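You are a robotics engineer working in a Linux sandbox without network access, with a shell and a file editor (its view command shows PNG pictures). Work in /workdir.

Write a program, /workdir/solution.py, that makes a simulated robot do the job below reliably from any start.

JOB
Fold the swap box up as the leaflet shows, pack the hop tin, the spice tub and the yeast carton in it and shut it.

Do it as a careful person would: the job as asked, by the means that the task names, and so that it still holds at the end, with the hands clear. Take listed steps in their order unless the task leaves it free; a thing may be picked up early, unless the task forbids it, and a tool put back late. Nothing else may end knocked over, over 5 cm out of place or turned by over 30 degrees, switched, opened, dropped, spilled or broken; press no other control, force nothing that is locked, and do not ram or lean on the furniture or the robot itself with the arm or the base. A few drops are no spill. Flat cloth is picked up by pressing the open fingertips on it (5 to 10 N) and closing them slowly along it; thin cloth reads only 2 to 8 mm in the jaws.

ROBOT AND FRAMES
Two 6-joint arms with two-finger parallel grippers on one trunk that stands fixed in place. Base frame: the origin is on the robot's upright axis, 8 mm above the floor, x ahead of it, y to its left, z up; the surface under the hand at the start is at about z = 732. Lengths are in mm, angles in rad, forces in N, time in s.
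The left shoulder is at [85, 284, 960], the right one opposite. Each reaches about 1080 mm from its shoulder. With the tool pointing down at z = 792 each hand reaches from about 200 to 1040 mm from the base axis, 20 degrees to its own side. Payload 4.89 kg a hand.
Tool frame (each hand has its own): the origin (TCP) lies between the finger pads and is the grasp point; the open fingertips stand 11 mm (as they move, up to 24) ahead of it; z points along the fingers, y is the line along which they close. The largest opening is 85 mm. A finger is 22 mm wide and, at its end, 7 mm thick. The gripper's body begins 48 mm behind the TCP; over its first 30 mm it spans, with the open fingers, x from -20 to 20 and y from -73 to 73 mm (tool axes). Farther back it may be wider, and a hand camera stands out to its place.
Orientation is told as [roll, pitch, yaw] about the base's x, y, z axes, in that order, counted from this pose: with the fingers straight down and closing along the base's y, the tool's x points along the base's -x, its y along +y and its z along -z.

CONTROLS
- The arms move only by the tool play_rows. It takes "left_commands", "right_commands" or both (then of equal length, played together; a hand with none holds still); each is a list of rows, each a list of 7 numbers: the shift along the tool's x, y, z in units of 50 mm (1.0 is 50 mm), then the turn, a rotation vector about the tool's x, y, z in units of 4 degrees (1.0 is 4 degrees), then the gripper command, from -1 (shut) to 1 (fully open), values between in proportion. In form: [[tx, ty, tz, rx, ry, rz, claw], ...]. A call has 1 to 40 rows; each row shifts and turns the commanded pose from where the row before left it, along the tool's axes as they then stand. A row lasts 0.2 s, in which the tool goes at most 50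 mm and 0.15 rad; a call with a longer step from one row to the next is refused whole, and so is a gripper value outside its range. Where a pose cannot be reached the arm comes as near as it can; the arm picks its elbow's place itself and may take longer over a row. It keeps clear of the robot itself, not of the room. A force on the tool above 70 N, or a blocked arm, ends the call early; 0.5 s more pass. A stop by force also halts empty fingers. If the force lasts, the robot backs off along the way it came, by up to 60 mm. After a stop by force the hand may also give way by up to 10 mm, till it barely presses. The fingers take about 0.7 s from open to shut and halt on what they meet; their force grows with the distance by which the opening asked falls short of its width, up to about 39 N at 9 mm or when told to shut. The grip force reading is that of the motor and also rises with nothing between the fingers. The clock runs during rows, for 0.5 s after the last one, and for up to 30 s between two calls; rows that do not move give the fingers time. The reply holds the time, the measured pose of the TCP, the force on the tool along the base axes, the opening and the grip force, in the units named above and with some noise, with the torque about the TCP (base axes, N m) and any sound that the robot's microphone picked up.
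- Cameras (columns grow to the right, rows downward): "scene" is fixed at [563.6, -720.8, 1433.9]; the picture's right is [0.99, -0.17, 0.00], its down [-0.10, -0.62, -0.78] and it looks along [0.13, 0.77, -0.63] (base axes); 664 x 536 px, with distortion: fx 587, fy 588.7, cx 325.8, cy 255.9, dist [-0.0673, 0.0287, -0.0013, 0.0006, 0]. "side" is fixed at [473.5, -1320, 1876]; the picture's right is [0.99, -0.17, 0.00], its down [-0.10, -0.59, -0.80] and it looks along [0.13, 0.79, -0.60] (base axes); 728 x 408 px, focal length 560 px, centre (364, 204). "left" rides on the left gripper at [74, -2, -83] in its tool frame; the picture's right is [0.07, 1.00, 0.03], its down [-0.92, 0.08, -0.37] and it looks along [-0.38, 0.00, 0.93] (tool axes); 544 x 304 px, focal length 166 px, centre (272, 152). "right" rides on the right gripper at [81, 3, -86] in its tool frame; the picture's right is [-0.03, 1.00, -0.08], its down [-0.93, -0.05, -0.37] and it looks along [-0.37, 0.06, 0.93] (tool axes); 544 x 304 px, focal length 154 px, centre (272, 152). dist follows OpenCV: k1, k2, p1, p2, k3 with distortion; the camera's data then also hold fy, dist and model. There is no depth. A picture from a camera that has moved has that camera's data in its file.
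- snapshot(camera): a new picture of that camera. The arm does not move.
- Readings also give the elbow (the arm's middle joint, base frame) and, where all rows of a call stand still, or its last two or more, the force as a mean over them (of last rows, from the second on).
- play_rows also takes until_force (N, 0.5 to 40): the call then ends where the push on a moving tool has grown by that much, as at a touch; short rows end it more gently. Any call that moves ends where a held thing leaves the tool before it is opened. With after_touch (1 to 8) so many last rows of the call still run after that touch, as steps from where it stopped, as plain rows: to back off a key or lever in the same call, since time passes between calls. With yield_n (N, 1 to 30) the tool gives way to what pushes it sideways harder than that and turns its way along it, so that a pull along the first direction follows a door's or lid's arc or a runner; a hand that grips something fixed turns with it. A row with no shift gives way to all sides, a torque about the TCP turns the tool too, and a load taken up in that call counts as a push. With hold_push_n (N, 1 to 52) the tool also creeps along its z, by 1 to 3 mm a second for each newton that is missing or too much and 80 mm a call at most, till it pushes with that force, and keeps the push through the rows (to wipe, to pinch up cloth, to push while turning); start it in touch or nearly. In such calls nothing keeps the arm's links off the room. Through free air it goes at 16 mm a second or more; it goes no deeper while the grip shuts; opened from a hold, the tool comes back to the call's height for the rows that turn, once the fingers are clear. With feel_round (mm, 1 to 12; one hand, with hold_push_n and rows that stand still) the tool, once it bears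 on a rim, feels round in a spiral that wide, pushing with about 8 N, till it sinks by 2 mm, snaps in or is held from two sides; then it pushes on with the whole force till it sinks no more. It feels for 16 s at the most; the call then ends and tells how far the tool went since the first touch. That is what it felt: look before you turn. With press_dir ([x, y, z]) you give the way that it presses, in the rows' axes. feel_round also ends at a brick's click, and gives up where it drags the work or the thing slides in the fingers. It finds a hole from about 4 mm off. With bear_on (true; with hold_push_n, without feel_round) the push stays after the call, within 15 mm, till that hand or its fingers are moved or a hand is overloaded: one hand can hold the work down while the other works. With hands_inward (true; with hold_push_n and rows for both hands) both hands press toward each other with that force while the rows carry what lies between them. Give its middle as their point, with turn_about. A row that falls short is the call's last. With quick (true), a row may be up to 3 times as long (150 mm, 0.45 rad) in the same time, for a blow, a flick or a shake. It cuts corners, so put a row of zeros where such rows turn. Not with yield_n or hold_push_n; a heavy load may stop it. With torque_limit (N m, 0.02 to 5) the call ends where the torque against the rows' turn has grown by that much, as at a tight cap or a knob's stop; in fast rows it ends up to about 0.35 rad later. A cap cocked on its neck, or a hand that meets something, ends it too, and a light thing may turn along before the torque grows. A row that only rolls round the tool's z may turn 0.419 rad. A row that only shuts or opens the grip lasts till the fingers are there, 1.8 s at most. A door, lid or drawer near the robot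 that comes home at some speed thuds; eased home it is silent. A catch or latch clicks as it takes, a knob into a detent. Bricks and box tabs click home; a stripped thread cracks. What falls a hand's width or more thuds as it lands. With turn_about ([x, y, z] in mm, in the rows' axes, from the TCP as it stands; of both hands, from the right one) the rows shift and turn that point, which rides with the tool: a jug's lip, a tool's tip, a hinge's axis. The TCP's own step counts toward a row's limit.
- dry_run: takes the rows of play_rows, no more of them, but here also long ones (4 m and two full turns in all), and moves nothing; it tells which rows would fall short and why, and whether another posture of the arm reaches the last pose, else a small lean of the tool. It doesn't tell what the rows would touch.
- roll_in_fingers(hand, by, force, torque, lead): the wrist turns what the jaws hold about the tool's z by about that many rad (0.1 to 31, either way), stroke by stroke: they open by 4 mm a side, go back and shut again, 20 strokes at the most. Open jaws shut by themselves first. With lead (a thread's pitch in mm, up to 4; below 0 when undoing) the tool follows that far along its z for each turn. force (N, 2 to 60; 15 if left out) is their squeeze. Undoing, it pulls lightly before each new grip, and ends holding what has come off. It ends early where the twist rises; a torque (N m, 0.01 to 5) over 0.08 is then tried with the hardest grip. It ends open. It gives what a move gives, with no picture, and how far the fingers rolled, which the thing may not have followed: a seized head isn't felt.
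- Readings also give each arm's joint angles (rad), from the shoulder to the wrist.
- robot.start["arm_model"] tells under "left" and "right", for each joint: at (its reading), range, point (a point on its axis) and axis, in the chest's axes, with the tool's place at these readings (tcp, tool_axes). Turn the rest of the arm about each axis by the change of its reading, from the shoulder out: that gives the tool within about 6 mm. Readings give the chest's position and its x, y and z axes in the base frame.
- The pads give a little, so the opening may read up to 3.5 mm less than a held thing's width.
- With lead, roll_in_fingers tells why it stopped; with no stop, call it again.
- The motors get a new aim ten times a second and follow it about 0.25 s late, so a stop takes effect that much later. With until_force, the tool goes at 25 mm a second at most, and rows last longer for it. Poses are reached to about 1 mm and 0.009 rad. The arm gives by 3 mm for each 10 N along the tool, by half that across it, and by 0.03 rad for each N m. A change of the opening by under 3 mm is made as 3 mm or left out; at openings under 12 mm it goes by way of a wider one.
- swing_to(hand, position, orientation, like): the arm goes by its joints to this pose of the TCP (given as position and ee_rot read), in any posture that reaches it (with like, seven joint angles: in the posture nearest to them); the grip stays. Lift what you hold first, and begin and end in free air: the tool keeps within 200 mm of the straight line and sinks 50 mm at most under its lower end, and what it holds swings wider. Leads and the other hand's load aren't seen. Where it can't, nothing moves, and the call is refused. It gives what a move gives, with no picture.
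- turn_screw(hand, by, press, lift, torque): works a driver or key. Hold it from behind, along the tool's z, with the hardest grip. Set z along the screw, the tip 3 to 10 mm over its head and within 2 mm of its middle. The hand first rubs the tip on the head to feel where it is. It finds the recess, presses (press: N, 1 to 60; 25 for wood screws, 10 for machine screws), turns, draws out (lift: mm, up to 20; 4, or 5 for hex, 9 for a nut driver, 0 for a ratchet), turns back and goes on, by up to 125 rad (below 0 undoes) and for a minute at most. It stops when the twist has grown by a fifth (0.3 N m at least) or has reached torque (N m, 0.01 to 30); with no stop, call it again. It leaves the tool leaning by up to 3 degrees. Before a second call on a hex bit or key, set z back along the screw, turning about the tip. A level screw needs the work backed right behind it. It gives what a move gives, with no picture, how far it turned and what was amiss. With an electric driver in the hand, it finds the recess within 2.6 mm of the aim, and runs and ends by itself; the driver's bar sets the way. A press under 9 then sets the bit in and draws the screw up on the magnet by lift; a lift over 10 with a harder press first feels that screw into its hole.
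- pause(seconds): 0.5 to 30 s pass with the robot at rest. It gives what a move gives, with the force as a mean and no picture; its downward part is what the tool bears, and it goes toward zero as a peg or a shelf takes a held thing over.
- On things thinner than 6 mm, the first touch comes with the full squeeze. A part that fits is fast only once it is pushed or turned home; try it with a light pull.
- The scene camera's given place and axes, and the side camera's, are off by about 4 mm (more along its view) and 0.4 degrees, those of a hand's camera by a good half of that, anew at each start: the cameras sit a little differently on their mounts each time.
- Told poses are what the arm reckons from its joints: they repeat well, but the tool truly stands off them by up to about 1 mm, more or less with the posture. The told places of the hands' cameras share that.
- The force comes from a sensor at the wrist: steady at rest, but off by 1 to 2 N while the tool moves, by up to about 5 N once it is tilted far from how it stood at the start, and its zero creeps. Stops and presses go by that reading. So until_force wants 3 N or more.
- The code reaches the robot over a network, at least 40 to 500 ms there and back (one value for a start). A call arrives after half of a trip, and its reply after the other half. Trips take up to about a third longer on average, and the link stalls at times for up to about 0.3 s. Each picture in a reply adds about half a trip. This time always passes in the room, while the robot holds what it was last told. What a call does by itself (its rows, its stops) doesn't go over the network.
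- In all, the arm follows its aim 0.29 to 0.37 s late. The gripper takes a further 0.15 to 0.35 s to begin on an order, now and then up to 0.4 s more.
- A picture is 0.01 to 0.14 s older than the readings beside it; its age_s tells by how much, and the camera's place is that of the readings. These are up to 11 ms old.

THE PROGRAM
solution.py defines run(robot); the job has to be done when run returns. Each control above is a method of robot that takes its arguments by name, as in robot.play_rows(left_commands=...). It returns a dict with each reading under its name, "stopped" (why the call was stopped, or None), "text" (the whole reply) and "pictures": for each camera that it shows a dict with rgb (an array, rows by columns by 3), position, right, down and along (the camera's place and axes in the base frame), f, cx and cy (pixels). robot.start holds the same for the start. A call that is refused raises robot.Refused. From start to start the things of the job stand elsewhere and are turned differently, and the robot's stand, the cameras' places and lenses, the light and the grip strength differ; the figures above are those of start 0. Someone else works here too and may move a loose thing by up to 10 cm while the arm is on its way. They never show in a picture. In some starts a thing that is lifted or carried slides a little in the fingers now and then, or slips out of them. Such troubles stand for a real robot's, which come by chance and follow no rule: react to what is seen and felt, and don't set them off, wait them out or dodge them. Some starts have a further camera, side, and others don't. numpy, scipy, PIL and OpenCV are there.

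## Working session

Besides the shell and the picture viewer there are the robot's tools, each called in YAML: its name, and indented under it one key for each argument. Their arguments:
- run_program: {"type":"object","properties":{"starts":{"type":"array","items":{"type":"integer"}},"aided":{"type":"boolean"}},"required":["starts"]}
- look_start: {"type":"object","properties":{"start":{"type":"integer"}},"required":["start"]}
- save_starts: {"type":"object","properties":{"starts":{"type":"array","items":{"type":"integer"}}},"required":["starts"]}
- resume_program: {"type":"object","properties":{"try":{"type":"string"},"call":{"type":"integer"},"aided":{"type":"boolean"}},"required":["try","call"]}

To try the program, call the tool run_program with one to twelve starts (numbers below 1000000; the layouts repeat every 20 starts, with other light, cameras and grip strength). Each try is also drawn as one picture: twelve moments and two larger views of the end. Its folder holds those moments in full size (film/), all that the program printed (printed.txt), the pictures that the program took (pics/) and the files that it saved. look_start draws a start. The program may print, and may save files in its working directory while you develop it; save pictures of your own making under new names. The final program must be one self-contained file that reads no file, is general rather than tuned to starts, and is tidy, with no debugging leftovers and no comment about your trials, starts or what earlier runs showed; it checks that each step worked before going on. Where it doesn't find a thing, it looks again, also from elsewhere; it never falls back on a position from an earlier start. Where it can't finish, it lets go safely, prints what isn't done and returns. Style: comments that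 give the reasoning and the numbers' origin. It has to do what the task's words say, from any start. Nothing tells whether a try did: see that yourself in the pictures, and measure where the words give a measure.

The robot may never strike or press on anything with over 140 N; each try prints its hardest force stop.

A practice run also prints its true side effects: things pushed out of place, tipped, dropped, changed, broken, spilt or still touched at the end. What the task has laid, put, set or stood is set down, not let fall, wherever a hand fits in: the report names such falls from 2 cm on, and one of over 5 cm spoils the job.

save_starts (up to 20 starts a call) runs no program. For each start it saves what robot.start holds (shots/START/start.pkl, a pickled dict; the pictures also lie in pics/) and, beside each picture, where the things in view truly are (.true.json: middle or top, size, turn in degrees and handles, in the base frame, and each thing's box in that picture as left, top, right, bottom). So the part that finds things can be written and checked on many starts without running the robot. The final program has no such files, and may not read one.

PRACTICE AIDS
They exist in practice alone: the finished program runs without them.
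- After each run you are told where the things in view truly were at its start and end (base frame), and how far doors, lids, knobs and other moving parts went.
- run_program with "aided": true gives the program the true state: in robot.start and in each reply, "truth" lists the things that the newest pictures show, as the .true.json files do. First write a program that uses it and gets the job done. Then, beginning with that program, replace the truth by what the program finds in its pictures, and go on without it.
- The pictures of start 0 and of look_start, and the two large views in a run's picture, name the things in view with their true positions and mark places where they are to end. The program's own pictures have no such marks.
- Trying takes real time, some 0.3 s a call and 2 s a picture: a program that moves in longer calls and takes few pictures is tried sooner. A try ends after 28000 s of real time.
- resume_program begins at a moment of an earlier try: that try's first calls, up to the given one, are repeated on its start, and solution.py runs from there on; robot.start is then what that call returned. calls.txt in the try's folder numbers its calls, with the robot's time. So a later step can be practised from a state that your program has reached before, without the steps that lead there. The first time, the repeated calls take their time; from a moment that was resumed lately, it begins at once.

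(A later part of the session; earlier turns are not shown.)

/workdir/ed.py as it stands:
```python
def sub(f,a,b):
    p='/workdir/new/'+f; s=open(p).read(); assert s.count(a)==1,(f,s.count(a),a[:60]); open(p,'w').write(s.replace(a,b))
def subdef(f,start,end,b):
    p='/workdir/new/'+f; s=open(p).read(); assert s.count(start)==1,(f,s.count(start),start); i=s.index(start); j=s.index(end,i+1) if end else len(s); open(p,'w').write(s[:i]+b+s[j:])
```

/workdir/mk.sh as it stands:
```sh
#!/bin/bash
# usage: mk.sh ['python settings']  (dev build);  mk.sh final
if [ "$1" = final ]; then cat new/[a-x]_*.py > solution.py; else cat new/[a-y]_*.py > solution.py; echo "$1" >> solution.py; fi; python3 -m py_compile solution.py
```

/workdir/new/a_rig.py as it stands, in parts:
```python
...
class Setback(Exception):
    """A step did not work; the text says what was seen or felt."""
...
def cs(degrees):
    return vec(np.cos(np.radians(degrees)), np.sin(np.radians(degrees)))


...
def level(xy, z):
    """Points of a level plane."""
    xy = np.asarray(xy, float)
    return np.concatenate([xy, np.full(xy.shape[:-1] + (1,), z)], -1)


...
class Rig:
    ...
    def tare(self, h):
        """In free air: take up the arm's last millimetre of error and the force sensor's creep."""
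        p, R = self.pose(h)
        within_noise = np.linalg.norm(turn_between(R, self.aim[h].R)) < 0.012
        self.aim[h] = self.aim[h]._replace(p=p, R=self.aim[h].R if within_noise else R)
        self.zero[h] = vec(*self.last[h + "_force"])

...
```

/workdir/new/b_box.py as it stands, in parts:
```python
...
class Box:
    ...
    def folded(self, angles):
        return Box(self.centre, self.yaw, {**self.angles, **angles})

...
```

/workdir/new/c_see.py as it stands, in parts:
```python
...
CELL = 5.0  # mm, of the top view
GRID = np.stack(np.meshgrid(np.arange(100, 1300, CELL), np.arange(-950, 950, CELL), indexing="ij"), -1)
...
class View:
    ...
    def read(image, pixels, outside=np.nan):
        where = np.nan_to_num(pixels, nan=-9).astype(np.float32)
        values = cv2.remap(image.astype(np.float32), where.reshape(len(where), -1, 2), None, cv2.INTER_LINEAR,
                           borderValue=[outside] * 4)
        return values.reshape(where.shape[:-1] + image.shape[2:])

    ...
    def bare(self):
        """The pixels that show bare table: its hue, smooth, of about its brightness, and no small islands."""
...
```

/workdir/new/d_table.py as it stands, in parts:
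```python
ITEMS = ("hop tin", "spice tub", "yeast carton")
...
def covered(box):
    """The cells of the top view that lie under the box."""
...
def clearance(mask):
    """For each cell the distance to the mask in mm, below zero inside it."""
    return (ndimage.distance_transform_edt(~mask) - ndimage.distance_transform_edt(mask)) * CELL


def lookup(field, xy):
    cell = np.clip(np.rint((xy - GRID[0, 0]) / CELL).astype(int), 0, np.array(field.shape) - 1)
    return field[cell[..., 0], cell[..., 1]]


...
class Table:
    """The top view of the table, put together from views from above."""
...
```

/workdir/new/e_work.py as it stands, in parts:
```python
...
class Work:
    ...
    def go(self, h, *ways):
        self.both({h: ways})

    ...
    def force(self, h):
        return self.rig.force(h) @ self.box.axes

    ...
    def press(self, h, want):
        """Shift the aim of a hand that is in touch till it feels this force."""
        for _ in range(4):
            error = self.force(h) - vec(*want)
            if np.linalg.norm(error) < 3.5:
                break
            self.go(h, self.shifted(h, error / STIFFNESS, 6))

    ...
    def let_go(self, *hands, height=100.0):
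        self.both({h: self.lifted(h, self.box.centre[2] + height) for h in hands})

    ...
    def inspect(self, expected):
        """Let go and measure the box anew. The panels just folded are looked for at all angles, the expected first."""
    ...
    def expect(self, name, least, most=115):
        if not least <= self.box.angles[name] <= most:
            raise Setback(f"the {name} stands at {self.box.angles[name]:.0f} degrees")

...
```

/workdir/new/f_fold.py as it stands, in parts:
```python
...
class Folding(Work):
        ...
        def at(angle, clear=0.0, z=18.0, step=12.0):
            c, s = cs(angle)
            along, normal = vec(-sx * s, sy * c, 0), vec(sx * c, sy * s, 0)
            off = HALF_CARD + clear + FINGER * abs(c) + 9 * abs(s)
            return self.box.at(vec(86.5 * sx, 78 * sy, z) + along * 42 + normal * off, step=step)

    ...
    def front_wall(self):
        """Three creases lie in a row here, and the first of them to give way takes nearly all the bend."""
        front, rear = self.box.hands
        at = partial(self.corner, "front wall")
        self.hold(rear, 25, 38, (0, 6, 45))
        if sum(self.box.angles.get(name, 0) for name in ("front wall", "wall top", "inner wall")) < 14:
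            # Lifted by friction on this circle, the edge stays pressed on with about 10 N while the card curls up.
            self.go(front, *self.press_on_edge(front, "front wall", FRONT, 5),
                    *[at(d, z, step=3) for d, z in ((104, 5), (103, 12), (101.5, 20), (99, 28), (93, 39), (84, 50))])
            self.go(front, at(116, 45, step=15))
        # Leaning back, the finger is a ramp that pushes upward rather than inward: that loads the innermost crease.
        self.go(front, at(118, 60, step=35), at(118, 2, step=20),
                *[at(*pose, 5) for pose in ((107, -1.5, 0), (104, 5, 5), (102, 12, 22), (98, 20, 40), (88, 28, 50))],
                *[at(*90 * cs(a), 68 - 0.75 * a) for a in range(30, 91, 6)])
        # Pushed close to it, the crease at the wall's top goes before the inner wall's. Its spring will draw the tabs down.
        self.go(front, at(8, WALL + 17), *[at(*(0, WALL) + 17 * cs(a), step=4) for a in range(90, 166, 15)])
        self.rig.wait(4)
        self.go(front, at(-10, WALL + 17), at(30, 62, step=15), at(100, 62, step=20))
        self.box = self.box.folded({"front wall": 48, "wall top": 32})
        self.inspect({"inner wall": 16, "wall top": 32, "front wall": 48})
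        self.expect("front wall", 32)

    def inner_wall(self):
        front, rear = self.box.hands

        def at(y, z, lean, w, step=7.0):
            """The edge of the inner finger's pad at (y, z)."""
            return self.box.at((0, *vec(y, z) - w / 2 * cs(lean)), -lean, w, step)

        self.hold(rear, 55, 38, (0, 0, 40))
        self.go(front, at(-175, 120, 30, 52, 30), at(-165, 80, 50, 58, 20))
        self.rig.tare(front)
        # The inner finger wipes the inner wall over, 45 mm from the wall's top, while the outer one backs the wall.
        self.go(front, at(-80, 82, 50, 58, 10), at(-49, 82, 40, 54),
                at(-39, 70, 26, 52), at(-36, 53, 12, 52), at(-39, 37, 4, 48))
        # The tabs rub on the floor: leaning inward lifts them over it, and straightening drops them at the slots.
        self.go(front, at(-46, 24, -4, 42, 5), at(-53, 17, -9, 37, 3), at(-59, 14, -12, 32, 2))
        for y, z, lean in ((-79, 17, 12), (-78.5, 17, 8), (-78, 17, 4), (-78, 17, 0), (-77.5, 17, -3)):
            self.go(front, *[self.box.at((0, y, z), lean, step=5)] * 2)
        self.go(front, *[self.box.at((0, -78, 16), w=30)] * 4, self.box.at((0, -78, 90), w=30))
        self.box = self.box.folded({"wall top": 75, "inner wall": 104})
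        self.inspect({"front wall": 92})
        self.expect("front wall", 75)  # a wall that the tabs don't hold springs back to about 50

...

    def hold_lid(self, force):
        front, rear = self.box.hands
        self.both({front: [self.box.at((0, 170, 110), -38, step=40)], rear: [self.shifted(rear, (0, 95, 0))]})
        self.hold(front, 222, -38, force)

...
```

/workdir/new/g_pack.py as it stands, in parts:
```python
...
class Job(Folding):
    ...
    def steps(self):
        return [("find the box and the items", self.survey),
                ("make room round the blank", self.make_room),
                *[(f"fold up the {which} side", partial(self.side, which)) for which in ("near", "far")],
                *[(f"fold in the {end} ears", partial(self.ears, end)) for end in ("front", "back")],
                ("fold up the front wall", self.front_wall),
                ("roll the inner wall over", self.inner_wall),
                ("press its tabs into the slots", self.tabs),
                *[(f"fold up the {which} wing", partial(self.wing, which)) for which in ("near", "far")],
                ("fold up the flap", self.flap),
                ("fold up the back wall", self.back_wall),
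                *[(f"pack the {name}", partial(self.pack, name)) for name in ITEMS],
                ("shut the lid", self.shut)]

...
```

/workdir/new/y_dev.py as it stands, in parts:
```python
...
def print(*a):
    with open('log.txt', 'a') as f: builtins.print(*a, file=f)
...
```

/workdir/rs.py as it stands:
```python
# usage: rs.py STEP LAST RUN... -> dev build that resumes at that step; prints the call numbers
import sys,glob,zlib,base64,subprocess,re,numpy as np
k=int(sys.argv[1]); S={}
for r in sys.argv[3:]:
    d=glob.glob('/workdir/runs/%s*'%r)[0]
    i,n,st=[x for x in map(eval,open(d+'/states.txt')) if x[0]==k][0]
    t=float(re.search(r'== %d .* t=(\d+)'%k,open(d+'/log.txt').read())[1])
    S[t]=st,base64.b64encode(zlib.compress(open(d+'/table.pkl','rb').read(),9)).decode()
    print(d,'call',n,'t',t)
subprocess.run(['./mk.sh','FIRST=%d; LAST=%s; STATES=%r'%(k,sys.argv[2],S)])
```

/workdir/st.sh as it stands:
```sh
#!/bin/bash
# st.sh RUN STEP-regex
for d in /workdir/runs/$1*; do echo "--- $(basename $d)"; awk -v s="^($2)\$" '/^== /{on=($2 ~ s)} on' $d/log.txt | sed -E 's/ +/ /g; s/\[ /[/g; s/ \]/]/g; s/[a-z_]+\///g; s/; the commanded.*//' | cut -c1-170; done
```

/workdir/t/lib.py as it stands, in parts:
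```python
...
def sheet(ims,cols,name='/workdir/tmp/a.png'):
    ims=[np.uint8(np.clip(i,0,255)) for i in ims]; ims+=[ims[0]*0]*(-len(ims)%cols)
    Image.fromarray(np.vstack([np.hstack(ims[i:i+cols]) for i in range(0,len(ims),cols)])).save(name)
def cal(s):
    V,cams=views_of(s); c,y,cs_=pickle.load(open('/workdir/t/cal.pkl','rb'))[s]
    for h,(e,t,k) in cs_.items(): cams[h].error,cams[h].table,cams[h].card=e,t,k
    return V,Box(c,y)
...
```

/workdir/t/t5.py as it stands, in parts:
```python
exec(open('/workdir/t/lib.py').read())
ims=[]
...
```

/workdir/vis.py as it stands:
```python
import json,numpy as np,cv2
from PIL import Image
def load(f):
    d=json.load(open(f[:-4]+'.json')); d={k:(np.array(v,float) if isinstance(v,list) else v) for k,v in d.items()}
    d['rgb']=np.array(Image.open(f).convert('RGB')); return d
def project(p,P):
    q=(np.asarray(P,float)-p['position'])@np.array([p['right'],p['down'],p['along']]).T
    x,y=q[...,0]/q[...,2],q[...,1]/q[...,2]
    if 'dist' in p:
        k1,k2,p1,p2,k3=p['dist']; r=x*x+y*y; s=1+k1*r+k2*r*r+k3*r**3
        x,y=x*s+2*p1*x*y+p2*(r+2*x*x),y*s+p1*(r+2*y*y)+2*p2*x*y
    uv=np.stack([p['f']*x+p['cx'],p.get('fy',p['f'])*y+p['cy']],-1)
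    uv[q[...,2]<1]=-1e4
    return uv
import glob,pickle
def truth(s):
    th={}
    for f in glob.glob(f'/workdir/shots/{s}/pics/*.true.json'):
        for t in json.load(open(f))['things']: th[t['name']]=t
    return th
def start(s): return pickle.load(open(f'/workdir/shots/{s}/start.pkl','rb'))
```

View /workdir/tmp/a.png

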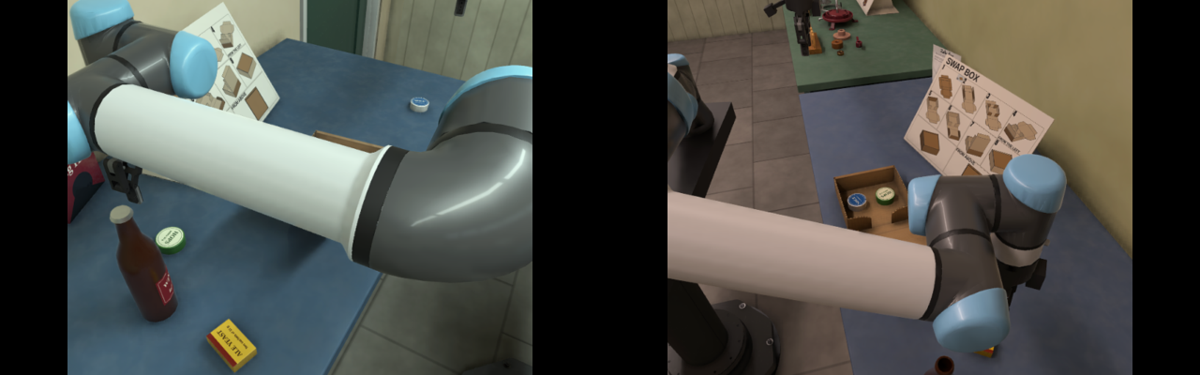

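```bash
cd /workdir
cat > /tmp/e.py <<'EOF'
exec(open('/workdir/ed.py').read())
subdef('f_fold.py','''        for y, z, lean in ((-79''','''        self.box = self.box.folded({"wall top": 75''','''        self.go(front, *[self.box.at((0, -79, 18), 12, step=5)] * 2)
        self.go(front, *[self.box.at((0, -79, 18), 8, step=5)] * 2)
        self.go(front, *[self.box.at((0, -79, 16), 6, 12, step=5)] * 2)
        self.go(front, self.box.at((0, -79, 9), 6, 12, step=2))
        self.go(front, self.box.at((0, -79, 2), 6, 12, step=2))
        self.go(front, *[self.box.at((0, -78, 5), 3, 30)] * 4)
        self.go(front, self.box.at((0, -78, 90), w=30))
''')
sub('f_fold.py','''((107, -1.5, 0), (104, 5, 5), (102, 12, 22), (98, 20, 40), (88, 28, 50))],
                *[at(*90 * cs(a), 68 - 0.75 * a) for a in range(30, 91, 6)])''','''((107, -1.5, 0), (104, 5, 5), (102, 12, 15), (99, 20, 25), (94, 28, 30))],
                *[at(*(98 - a / 9) * cs(a), min(30, 54 - 0.6 * a)) for a in range(24, 91, 6)])''')
sub('f_fold.py','at(-175, 120, 30, 52, 30), at(-165, 80, 50, 58, 20)','at(-145, 125, 30, 52, 30), at(-140, 82, 45, 58, 20)')
sub('f_fold.py','at(-80, 82, 50, 58, 10)','at(-80, 82, 45, 58, 10)')
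EOF
python3 /tmp/e.py && python3 rs.py 7 9 045_start61 045_start69 045_start64
cat > t/t6.py <<'EOF'
exec(open('/workdir/t/lib.py').read())
import vis
ims=[]
for s in range(40,60):
    V,box=cal(s); V=[v for v in V if v.tag in('A','B')]
    t=Table(V,box); bare=[v.bare() for v in V]
    st=lambda hh: np.any([v.read(m, v.project(level(GRID, t.z + hh)), 0) > 0.5 for v, m in zip(V, bare)], 0)
    high=(t.tall<0)&~np.any([st(hh) for hh in (50,90,130)],0); high=ndimage.binary_opening(high,np.ones((3,3)))
    im=np.zeros(GRID.shape[:2]+(3,),np.uint8); im[t.edge>0]=(40,60,90); im[covered(box)]=(170,130,80); im[t.tall<0]=(120,120,120); im[high]=255
    T={}
    for v in cal(s)[0]: T.update(v.truth)
    for n,o in T.items():
        if n.startswith('swap'): continue
        c=(np.array(o['centre'][:2])-GRID[0,0])/CELL; hh=2*(o['centre'][2]-t.z)
        cv2.circle(im,(int(c[1]),int(c[0])),4,(0,200,0) if n in ITEMS else (255,0,0) if hh>150 else (0,0,255),-1)
        if hh>150: print(s,n,int(hh),int(lookup(clearance(high),np.array(o['centre'][:2]))),end=' | ')
    im=im[::-1,::-1][20:215,30:350].copy(); cv2.putText(im,str(s),(2,12),0,.45,(255,255,0)); ims.append(im)
sheet(ims,4)
EOF
python3 t/t6.py
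```

```text
/workdir/runs/045_start61 call 120 t 324.0
/workdir/runs/045_start69 call 151 t 373.0
/workdir/runs/045_start64 call 132 t 357.0
40 leaflet 263 -107 | 40 empty beer bottle 227 -30 | 40 bag of trail mix 187 -30 | 41 leaflet 265 -105 | 42 leaflet 265 -105 | 42 winter ale bottle 231 -35 | 43 leaflet 264 -75 | 43 bag of trail mix 190 -20 | 44 leaflet 262 -105 | 44 empty beer bottle 228 -32 | 45 leaflet 266 -106 | 46 bag of trail mix 187 -30 | 47 winter ale bottle 232 -31 | 47 leaflet 266 -110 | 48 winter ale bottle 233 -32 | 48 empty beer bottle 231 -35 | 48 leaflet 267 -109 | 49 leaflet 268 -105 | 49 winter ale bottle 234 -35 | 50 empty beer bottle 231 -33 | 50 leaflet 267 -103 | 51 leaflet 266 -110 | 51 winter ale bottle 232 -33 | 52 winter ale bottle 232 -33 | 52 leaflet 266 -105 | 52 book 212 -20 | 53 winter ale bottle 233 -33 | 53 leaflet 265 -104 | 54 bag of trail mix 187 -25 | 55 winter ale bottle 230 -33 | 56 leaflet 267 -85 | 57 leaflet 267 -105 | 58 leaflet 265 -104 | 58 winter ale bottle 231 -30 | 59 leaflet 264 -105 | 
```

resume_program:
  try: "045_start61"
  call: 120
  aided: true

```text
start 61: the program ran to its end; ended at 440 s after 56 calls; force stops 0; side effects: none; picture: runs/046_start61/film.png
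truly, at the start (base frame, mm): swap box middle [629.0, 36.0, 737.0], turned -157.0 degrees; hop tin middle [570.0, 422.0, 747.0], turned 108.0 degrees; swap box inside top [630.0, 35.0, 739.0], turned -157.0 degrees; spice tub middle [719.0, 304.0, 747.0], turned 117.0 degrees; yeast carton middle [848.0, -360.0, 746.0], turned 137.0 degrees; screen cleaner middle [850.0, 462.0, 806.0], turned 159.0 degrees; swap box right back ear middle [567.0, -106.0, 737.0], turned to 0.0 degrees (shut 90.0, open 0.0); swap box left front ear middle [692.0, 179.0, 737.0], turned to -0.0 degrees (shut 90.0, open 0.0); swap box right side middle [525.0, -7.0, 737.0], turned to -0.0 degrees (shut 90.0, open 0.0); swap box right lid wing middle [618.0, -201.0, 737.0], turned to 0.0 degrees (shut 90.0, open 0.0); swap box back wall middle [671.0, -63.0, 737.0], turned to -0.0 degrees (shut 90.0, open 0.0); swap box inner wall middle [565.0, 191.0, 737.0], turned to -0.0 degrees (shut 90.0, open 0.0); swap box wall top middle [576.0, 164.0, 737.0], turned to -0.0 degrees (shut 90.0, open 0.0); swap box lid middle [711.0, -158.0, 737.0], turned to 0.0 degrees (shut 90.0, open 0.0); swap box front wall middle [588.0, 136.0, 737.0], turned to -0.0 degrees (shut 90.0, open 0.0); swap box right front ear middle [484.0, 92.0, 737.0], turned to -0.0 degrees (shut 90.0, open 0.0)
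truly, at the end (base frame, mm): swap box middle [623.0, 56.0, 737.0], turned -167.0 degrees; hop tin middle [570.0, 422.0, 747.0], turned 108.0 degrees; swap box inside top [624.0, 54.0, 739.0], turned -167.0 degrees; spice tub middle [719.0, 304.0, 747.0], turned 117.0 degrees; yeast carton middle [848.0, -360.0, 746.0], turned 137.0 degrees; swap box wall top middle [605.0, 133.0, 792.0], turned to 70.2 degrees (shut 90.0, open 0.0); swap box inner wall middle [607.0, 128.0, 767.0], turned to 105.3 degrees (shut 90.0, open 0.0); swap box front wall middle [605.0, 136.0, 764.0], turned to 89.5 degrees (shut 90.0, open 0.0); swap box right front ear middle [549.0, 119.0, 764.0], turned to 89.6 degrees (shut 90.0, open 0.0); swap box left front ear middle [662.0, 146.0, 765.0], turned to 89.6 degrees (shut 90.0, open 0.0); swap box lid middle [671.0, -150.0, 737.0], turned to -0.0 degrees (shut 90.0, open 0.0); swap box lid flap middle [694.0, -245.0, 738.0], turned to 0.0 degrees (shut 90.0, open 0.0); swap box right side middle [539.0, 36.0, 764.0], turned to 89.1 degrees (shut 90.0, open 0.0); swap box left side middle [708.0, 76.0, 764.0], turned to 88.6 degrees (shut 90.0, open 0.0); swap box right lid wing middle [572.0, -176.0, 738.0], turned to 0.1 degrees (shut 90.0, open 0.0); swap box left lid wing middle [772.0, -129.0, 738.0], turned to 0.0 degrees (shut 90.0, open 0.0)
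truly, parts that move: swap box right back ear turns from 90 (shut) to 0 (open) degrees: 0 at the start, -48.7 to 148.9 on the way, 86.3 at the end; swap box left front ear turns from 90 (shut) to 0 (open) degrees: -0 at the start, -47.5 to 144.6 on the way, 89.6 at the end; swap box right side turns from 90 (shut) to 0 (open) degrees: -0 at the start, -0 to 152 on the way, 89.1 at the end; swap box right lid wing turns from 90 (shut) to 0 (open) degrees: 0 at the start, 0 to 0.1 on the way, 0.1 at the end; swap box back wall turns from 90 (shut) to 0 (open) degrees: -0 at the start, -0 to 0.7 on the way, 0 at the end; swap box inner wall turns from 90 (shut) to 0 (open) degrees: -0 at the start, -0 to 116.6 on the way, 105.3 at the end; swap box wall top turns from 90 (shut) to 0 (open) degrees: -0 at the start, -0 to 97.9 on the way, 70.2 at the end; swap box lid turns from 90 (shut) to 0 (open) degrees: 0 at the start, 0 to 0 on the way, -0 at the end
```

```bash
cd /workdir && ./st.sh 046 '7|8' | grep -vE "press K|hold K|look_d" | head -30
```

```text
--- 046_start61
== 7 roll the inner wall over #0 t=324
#5 338s inner_wall F [0.3 -160.4 62.2] [3. 0.5 2.7] w58.1/0
#6 342s inner_wall F [-0.9 -62.8 36.4] [-4.9 -1.4 2.] w48.3/1 ffe=93 fs=90 fw=90 iw=15 nfe=90 ns=90 wt=97
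#7 344s inner_wall F [-0.7 -74. 18.7] [-4.5 2.1 0.7] w32.3/1 ffe=91 iw=59
#8 345s inner_wall F [-0.8 -80.5 19.6] [-4.7 -11.4 5.2] w14.3/37 iw=111 wt=69
#9 346s inner_wall F [-0.8 -79.3 19.3] [-2.5 -4.9 1.4] w13.3/37 iw=114 wt=66
#10 348s inner_wall F [-0.8 -78.6 15.9] [-3.2 -0.5 -2.6] w13.3/4 iw=109 wt=69
#11 350s inner_wall F [-1.3 -78.1 12.3] [-2.5 -2.1 5.9] w13.6/6
#12 352s inner_wall F [-1.6 -78.2 6.2] [-2.9 -2.1 5.6] w13.6/6
#13 354s inner_wall F [-0.7 -77.9 5.6] [-3.5 -0.9 -2.7] w30.3/0 iw=108
#14 356s inner_wall F [-0.4 -78.6 90.2] [-2.9 -0.8 -3.4] w30.3/0
 SEEN 316 [-0.5 0.8 1.7 -0.2] fw 52/52 wt 75/52 iw 104/63
!! SETBACK the front wall stands at 52 degrees
roll the inner wall over: the front wall stands at 52 degrees
#18 364s back_off F [0.6 -110.2 149.8] [0.1 0.2 -0.4] K [-0.5 249.8 150.] [0.6 0.2 0.1]
== 7 roll the inner wall over #18 t=364
#23 377s inner_wall F [-0.2 -160.9 62.2] [3.2 1.4 2.7] w58.8/0
#24 382s inner_wall F [-0.1 -62.9 34.9] [-3.8 -2.8 -2.1] w47.9/0 ffe=89 fs=89 fw=84 iw=66 nfe=89 wt=57
#25 384s inner_wall F [-0.5 -74.3 17.3] [-4.2 -2.1 -0.1] w31.6/2 fw=89 iw=85 wt=75
#26 386s inner_wall F [-0.3 -80. 18.9] [-1.1 -11.6 3.2] w15.3/34 iw=110 wt=70
#27 387s inner_wall F [-0.6 -79.3 17.5] [-2.9 -5.6 -1.3] w13.3/28 iw=117 wt=63
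#28 389s inner_wall F [-0.7 -78.9 15.6] [-3.5 -1.1 -2.5] w13.6/4 iw=109 wt=69
#29 391s inner_wall F [-1.1 -78.5 11.2] [-3.5 -2.1 3.] w13.6/3
#30 392s inner_wall F [-1.2 -78.2 4.6] [-3.3 -2. 4.4] w13.9/4
#31 394s inner_wall F [-0.6 -77.8 4.1] [-3. -1.1 -2.4] w29.6/0 iw=107
#32 396s inner_wall F [-0.2 -77.7 89.5] [-3.2 -1.1 -2.9] w29.6/0
 SEEN 364 [-0.7 0.2 1.7 -0.] fw 86/90 wt 75/70
== 8 press its tabs into the slots #35 t=402
#36 406s tabs F [-0.3 -75.1 61.6] [0.2 -0.1 0.6]
```

View /workdir/tmp/a.png

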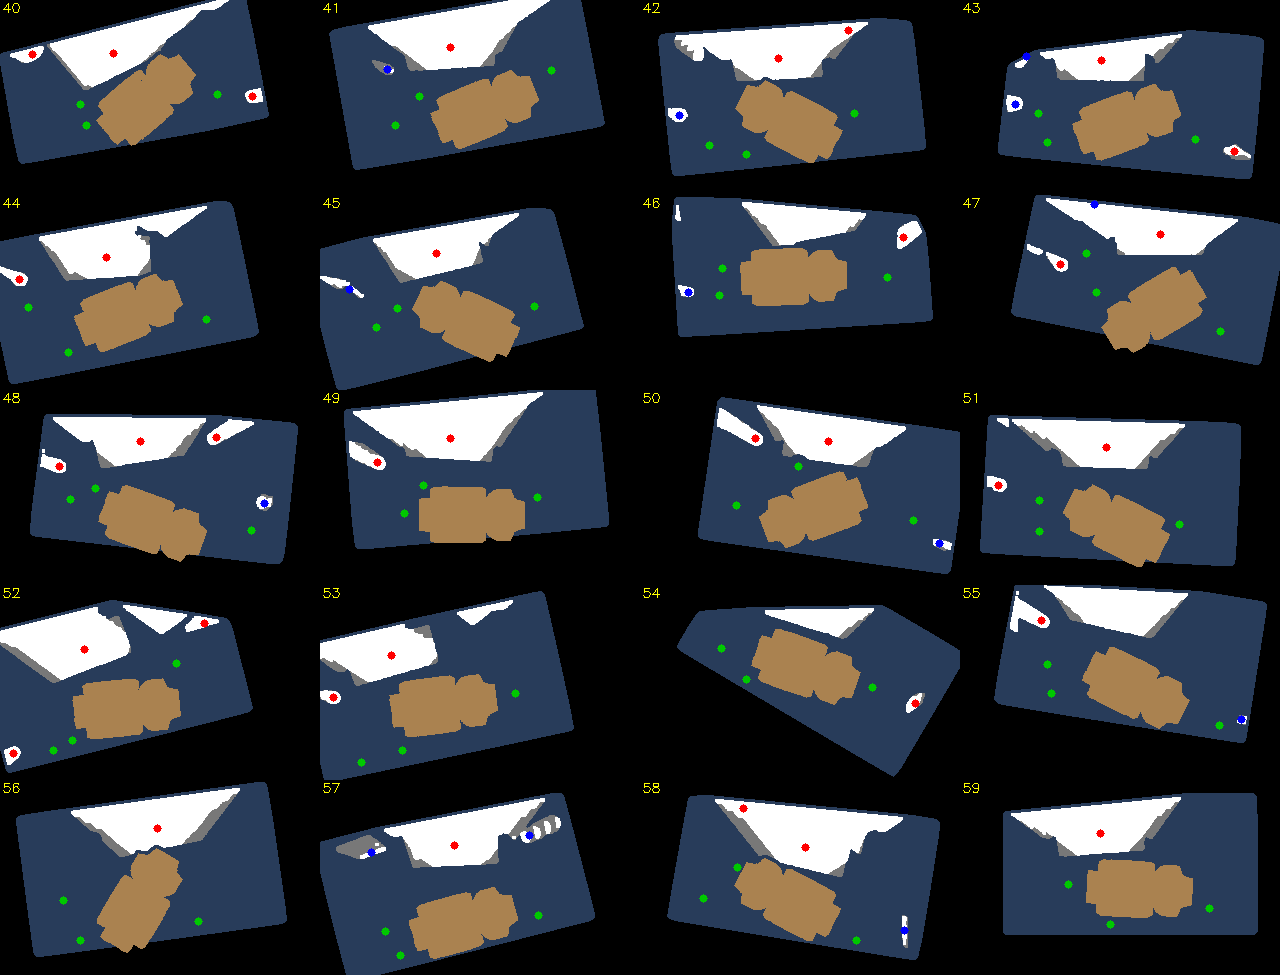

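```bash
cd /workdir && cat > /tmp/e.py <<'EOF'
exec(open('/workdir/ed.py').read())
subdef('f_fold.py','''        self.go(front, *[self.box.at((0, -79, 18), 12, step=5)] * 2)''','''    def hold_lid''','''        self.go(front, *[self.box.at((0, -79, 18), 12, step=5)] * 2)
        self.go(front, *[self.box.at((0, -80, 17), 13, 12, step=5)] * 2)
        self.go(front, self.box.at((0, -80, 9), 13, 12, step=2))
        self.go(front, self.box.at((0, -80, -1), 13, 12, step=2))
        self.go(front, *[self.box.at((0, -79, 6), 6, 30)] * 4)
        self.go(front, self.box.at((0, -78, 90), w=30))
        self.box = self.box.folded({"wall top": 75, "inner wall": 104})
        self.inspect({"front wall": 92})
        self.expect("front wall", 75)  # a wall that the tabs don't hold springs back to about 50
        self.go(front, self.box.at((0, -75, 90)), self.box.at((0, -75, 62)))
        self.rig.tare(front)
        self.go(front, self.box.at((0, -75, 46), step=3))
        self.press(front, (*self.force(front)[:2], 30))  # the tabs click home at 10 to 20 N
        self.let_go(front)
        if not self.rig.clicks:
            raise Setback("the tabs did not click into their slots")
        self.box = self.box.folded({"front wall": 90, "wall top": 93, "inner wall": 86})

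''')
sub('g_pack.py','''                ("press its tabs into the slots", self.tabs),
''','')
EOF
python3 /tmp/e.py && python3 rs.py 7 8 045_start61 045_start69 045_start64 >/dev/null
```

```text
(no output)
```

resume_program:
  try: "045_start61"
  call: 120
  aided: true

```text
start 61: the program ran to its end; ended at 375 s after 23 calls; force stops 0; side effects: none; picture: runs/047_start61/film.png
truly, at the start (base frame, mm): swap box middle [629.0, 36.0, 737.0], turned -157.0 degrees; hop tin middle [570.0, 422.0, 747.0], turned 108.0 degrees; swap box inside top [630.0, 35.0, 739.0], turned -157.0 degrees; spice tub middle [719.0, 304.0, 747.0], turned 117.0 degrees; yeast carton middle [848.0, -360.0, 746.0], turned 137.0 degrees; screen cleaner middle [850.0, 462.0, 806.0], turned 159.0 degrees; swap box right back ear middle [567.0, -106.0, 737.0], turned to 0.0 degrees (shut 90.0, open 0.0); swap box left front ear middle [692.0, 179.0, 737.0], turned to -0.0 degrees (shut 90.0, open 0.0); swap box right side middle [525.0, -7.0, 737.0], turned to -0.0 degrees (shut 90.0, open 0.0); swap box right lid wing middle [618.0, -201.0, 737.0], turned to 0.0 degrees (shut 90.0, open 0.0); swap box back wall middle [671.0, -63.0, 737.0], turned to -0.0 degrees (shut 90.0, open 0.0); swap box inner wall middle [565.0, 191.0, 737.0], turned to -0.0 degrees (shut 90.0, open 0.0); swap box wall top middle [576.0, 164.0, 737.0], turned to -0.0 degrees (shut 90.0, open 0.0); swap box lid middle [711.0, -158.0, 737.0], turned to 0.0 degrees (shut 90.0, open 0.0); swap box front wall middle [588.0, 136.0, 737.0], turned to -0.0 degrees (shut 90.0, open 0.0); swap box right front ear middle [484.0, 92.0, 737.0], turned to -0.0 degrees (shut 90.0, open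 0.0)
truly, at the end (base frame, mm): swap box middle [622.0, 57.0, 738.0], turned -167.0 degrees; hop tin middle [570.0, 422.0, 747.0], turned 108.0 degrees; swap box inside top [623.0, 55.0, 739.0], turned -167.0 degrees; spice tub middle [719.0, 304.0, 747.0], turned 117.0 degrees; yeast carton middle [848.0, -360.0, 746.0], turned 137.0 degrees; swap box wall top middle [604.0, 133.0, 790.0], turned to 94.0 degrees (shut 90.0, open 0.0); swap box front wall middle [603.0, 136.0, 764.0], turned to 89.5 degrees (shut 90.0, open 0.0); swap box inner wall middle [605.0, 129.0, 764.0], turned to 85.3 degrees (shut 90.0, open 0.0); swap box left front ear middle [660.0, 146.0, 764.0], turned to 89.6 degrees (shut 90.0, open 0.0); swap box right front ear middle [549.0, 120.0, 764.0], turned to 89.6 degrees (shut 90.0, open 0.0); swap box lid middle [671.0, -149.0, 737.0], turned to 0.0 degrees (shut 90.0, open 0.0); swap box lid flap middle [693.0, -245.0, 738.0], turned to 0.0 degrees (shut 90.0, open 0.0); swap box left side middle [706.0, 76.0, 764.0], turned to 90.3 degrees (shut 90.0, open 0.0); swap box right side middle [538.0, 37.0, 764.0], turned to 90.0 degrees (shut 90.0, open 0.0); swap box right lid wing middle [572.0, -176.0, 738.0], turned to 0.1 degrees (shut 90.0, open 0.0); swap box left lid wing middle [771.0, -129.0, 738.0], turned to 0.0 degrees (shut 90.0, open 0.0)
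truly, parts that move: swap box right back ear turns from 90 (shut) to 0 (open) degrees: 0 at the start, 0 to 86.4 on the way, 86.4 at the end; swap box left front ear turns from 90 (shut) to 0 (open) degrees: -0 at the start, -0 to 93.2 on the way, 89.6 at the end; swap box right side turns from 90 (shut) to 0 (open) degrees: -0 at the start, -0 to 90 on the way, 90 at the end; swap box right lid wing turns from 90 (shut) to 0 (open) degrees: 0 at the start, 0 to 0.1 on the way, 0.1 at the end; swap box back wall turns from 90 (shut) to 0 (open) degrees: -0 at the start, -0 to -0 on the way, 0 at the end; swap box inner wall turns from 90 (shut) to 0 (open) degrees: -0 at the start, -0 to 111.2 on the way, 85.3 at the end; swap box wall top turns from 90 (shut) to 0 (open) degrees: -0 at the start, -0 to 98 on the way, 94 at the end; swap box lid turns from 90 (shut) to 0 (open) degrees: 0 at the start, 0 to 0 on the way, 0 at the end
```

```bash
cd /workdir && ./st.sh 047 '7|8' | grep -vE "press K|hold K|look_d" | head -30
```

```text
--- 047_start61
== 7 roll the inner wall over #0 t=324
#5 338s inner_wall F [-0.4 -160.5 62.3] [3. 0.6 2.7] w58.1/0
#6 342s inner_wall F [-0.6 -62. 36.5] [-4.8 -1.6 1.8] w48.3/1 ffe=93 fs=90 fw=90 iw=16 nfe=90 ns=90 wt=97
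#7 344s inner_wall F [-0. -73.1 18.5] [-4.2 1.4 1.6] w32.3/1 ffe=91 iw=58
#8 345s inner_wall F [-0.4 -80. 19.3] [-4.2 -11.7 3.3] w14.3/38 iw=111 wt=69
#9 348s inner_wall F [-0.7 -80.7 17.4] [-2.5 -7.5 1.3] w16.3/14
#10 350s inner_wall F [-0.5 -80.6 16.5] [-0.1 -8.3 15.9] w18.0/17 iw=101 wt=79
 >> heard: click, click
#11 352s inner_wall F [-1.8 -80.6 8.9] [-2. -10.4 22.] w18.0/18
#12 353s inner_wall F [-0.5 -78.8 5.8] [-3.8 -0.5 -2.8] w29.9/0 ffe=90
#13 356s inner_wall F [0. -78.2 90.2] [-3.2 -1. -3.4] w29.9/0
 SEEN 366 [-0.6 0.1 1.7 -0.2] fw 86/90 wt 75/79 iw 104/100
#17 366s inner_wall F [-0.7 -75. 61.9] [0.2 0.1 0.7]
#18 369s inner_wall F [-0.8 -73.9 54.2] [2.8 -0.8 20.4] iw=91 wt=88
#19 370s press F [-0.7 -73.8 53.8] [4. -1.2 26.] iw=85 wt=94
#20 371s press F [-0.7 -73.8 53.8] [5.4 -2.2 30.1]
#21 373s let_go F [-0.7 -73.8 99.7] [-0.3 -0.3 -1.]
#22 375s back_off F [-0.5 -74.1 150.3] [-0.2 -0.6 -1.2] K [0. 248.8 150.] [-0.5 -0.4 -1.1]
The box is folded, packed and shut.
END t=375 real=75 bw=0 fbe=86 ffe=90 fs=90 fwg=0 f=0 fw=90 iw=85 l=0 nbe=86 nfe=90 ns=90 nwg=0 wt=94 hop [-31. -367. 9.] t0 spi [-150. -219. 9.] t0 yea [-126. 457. 8.] t0
```

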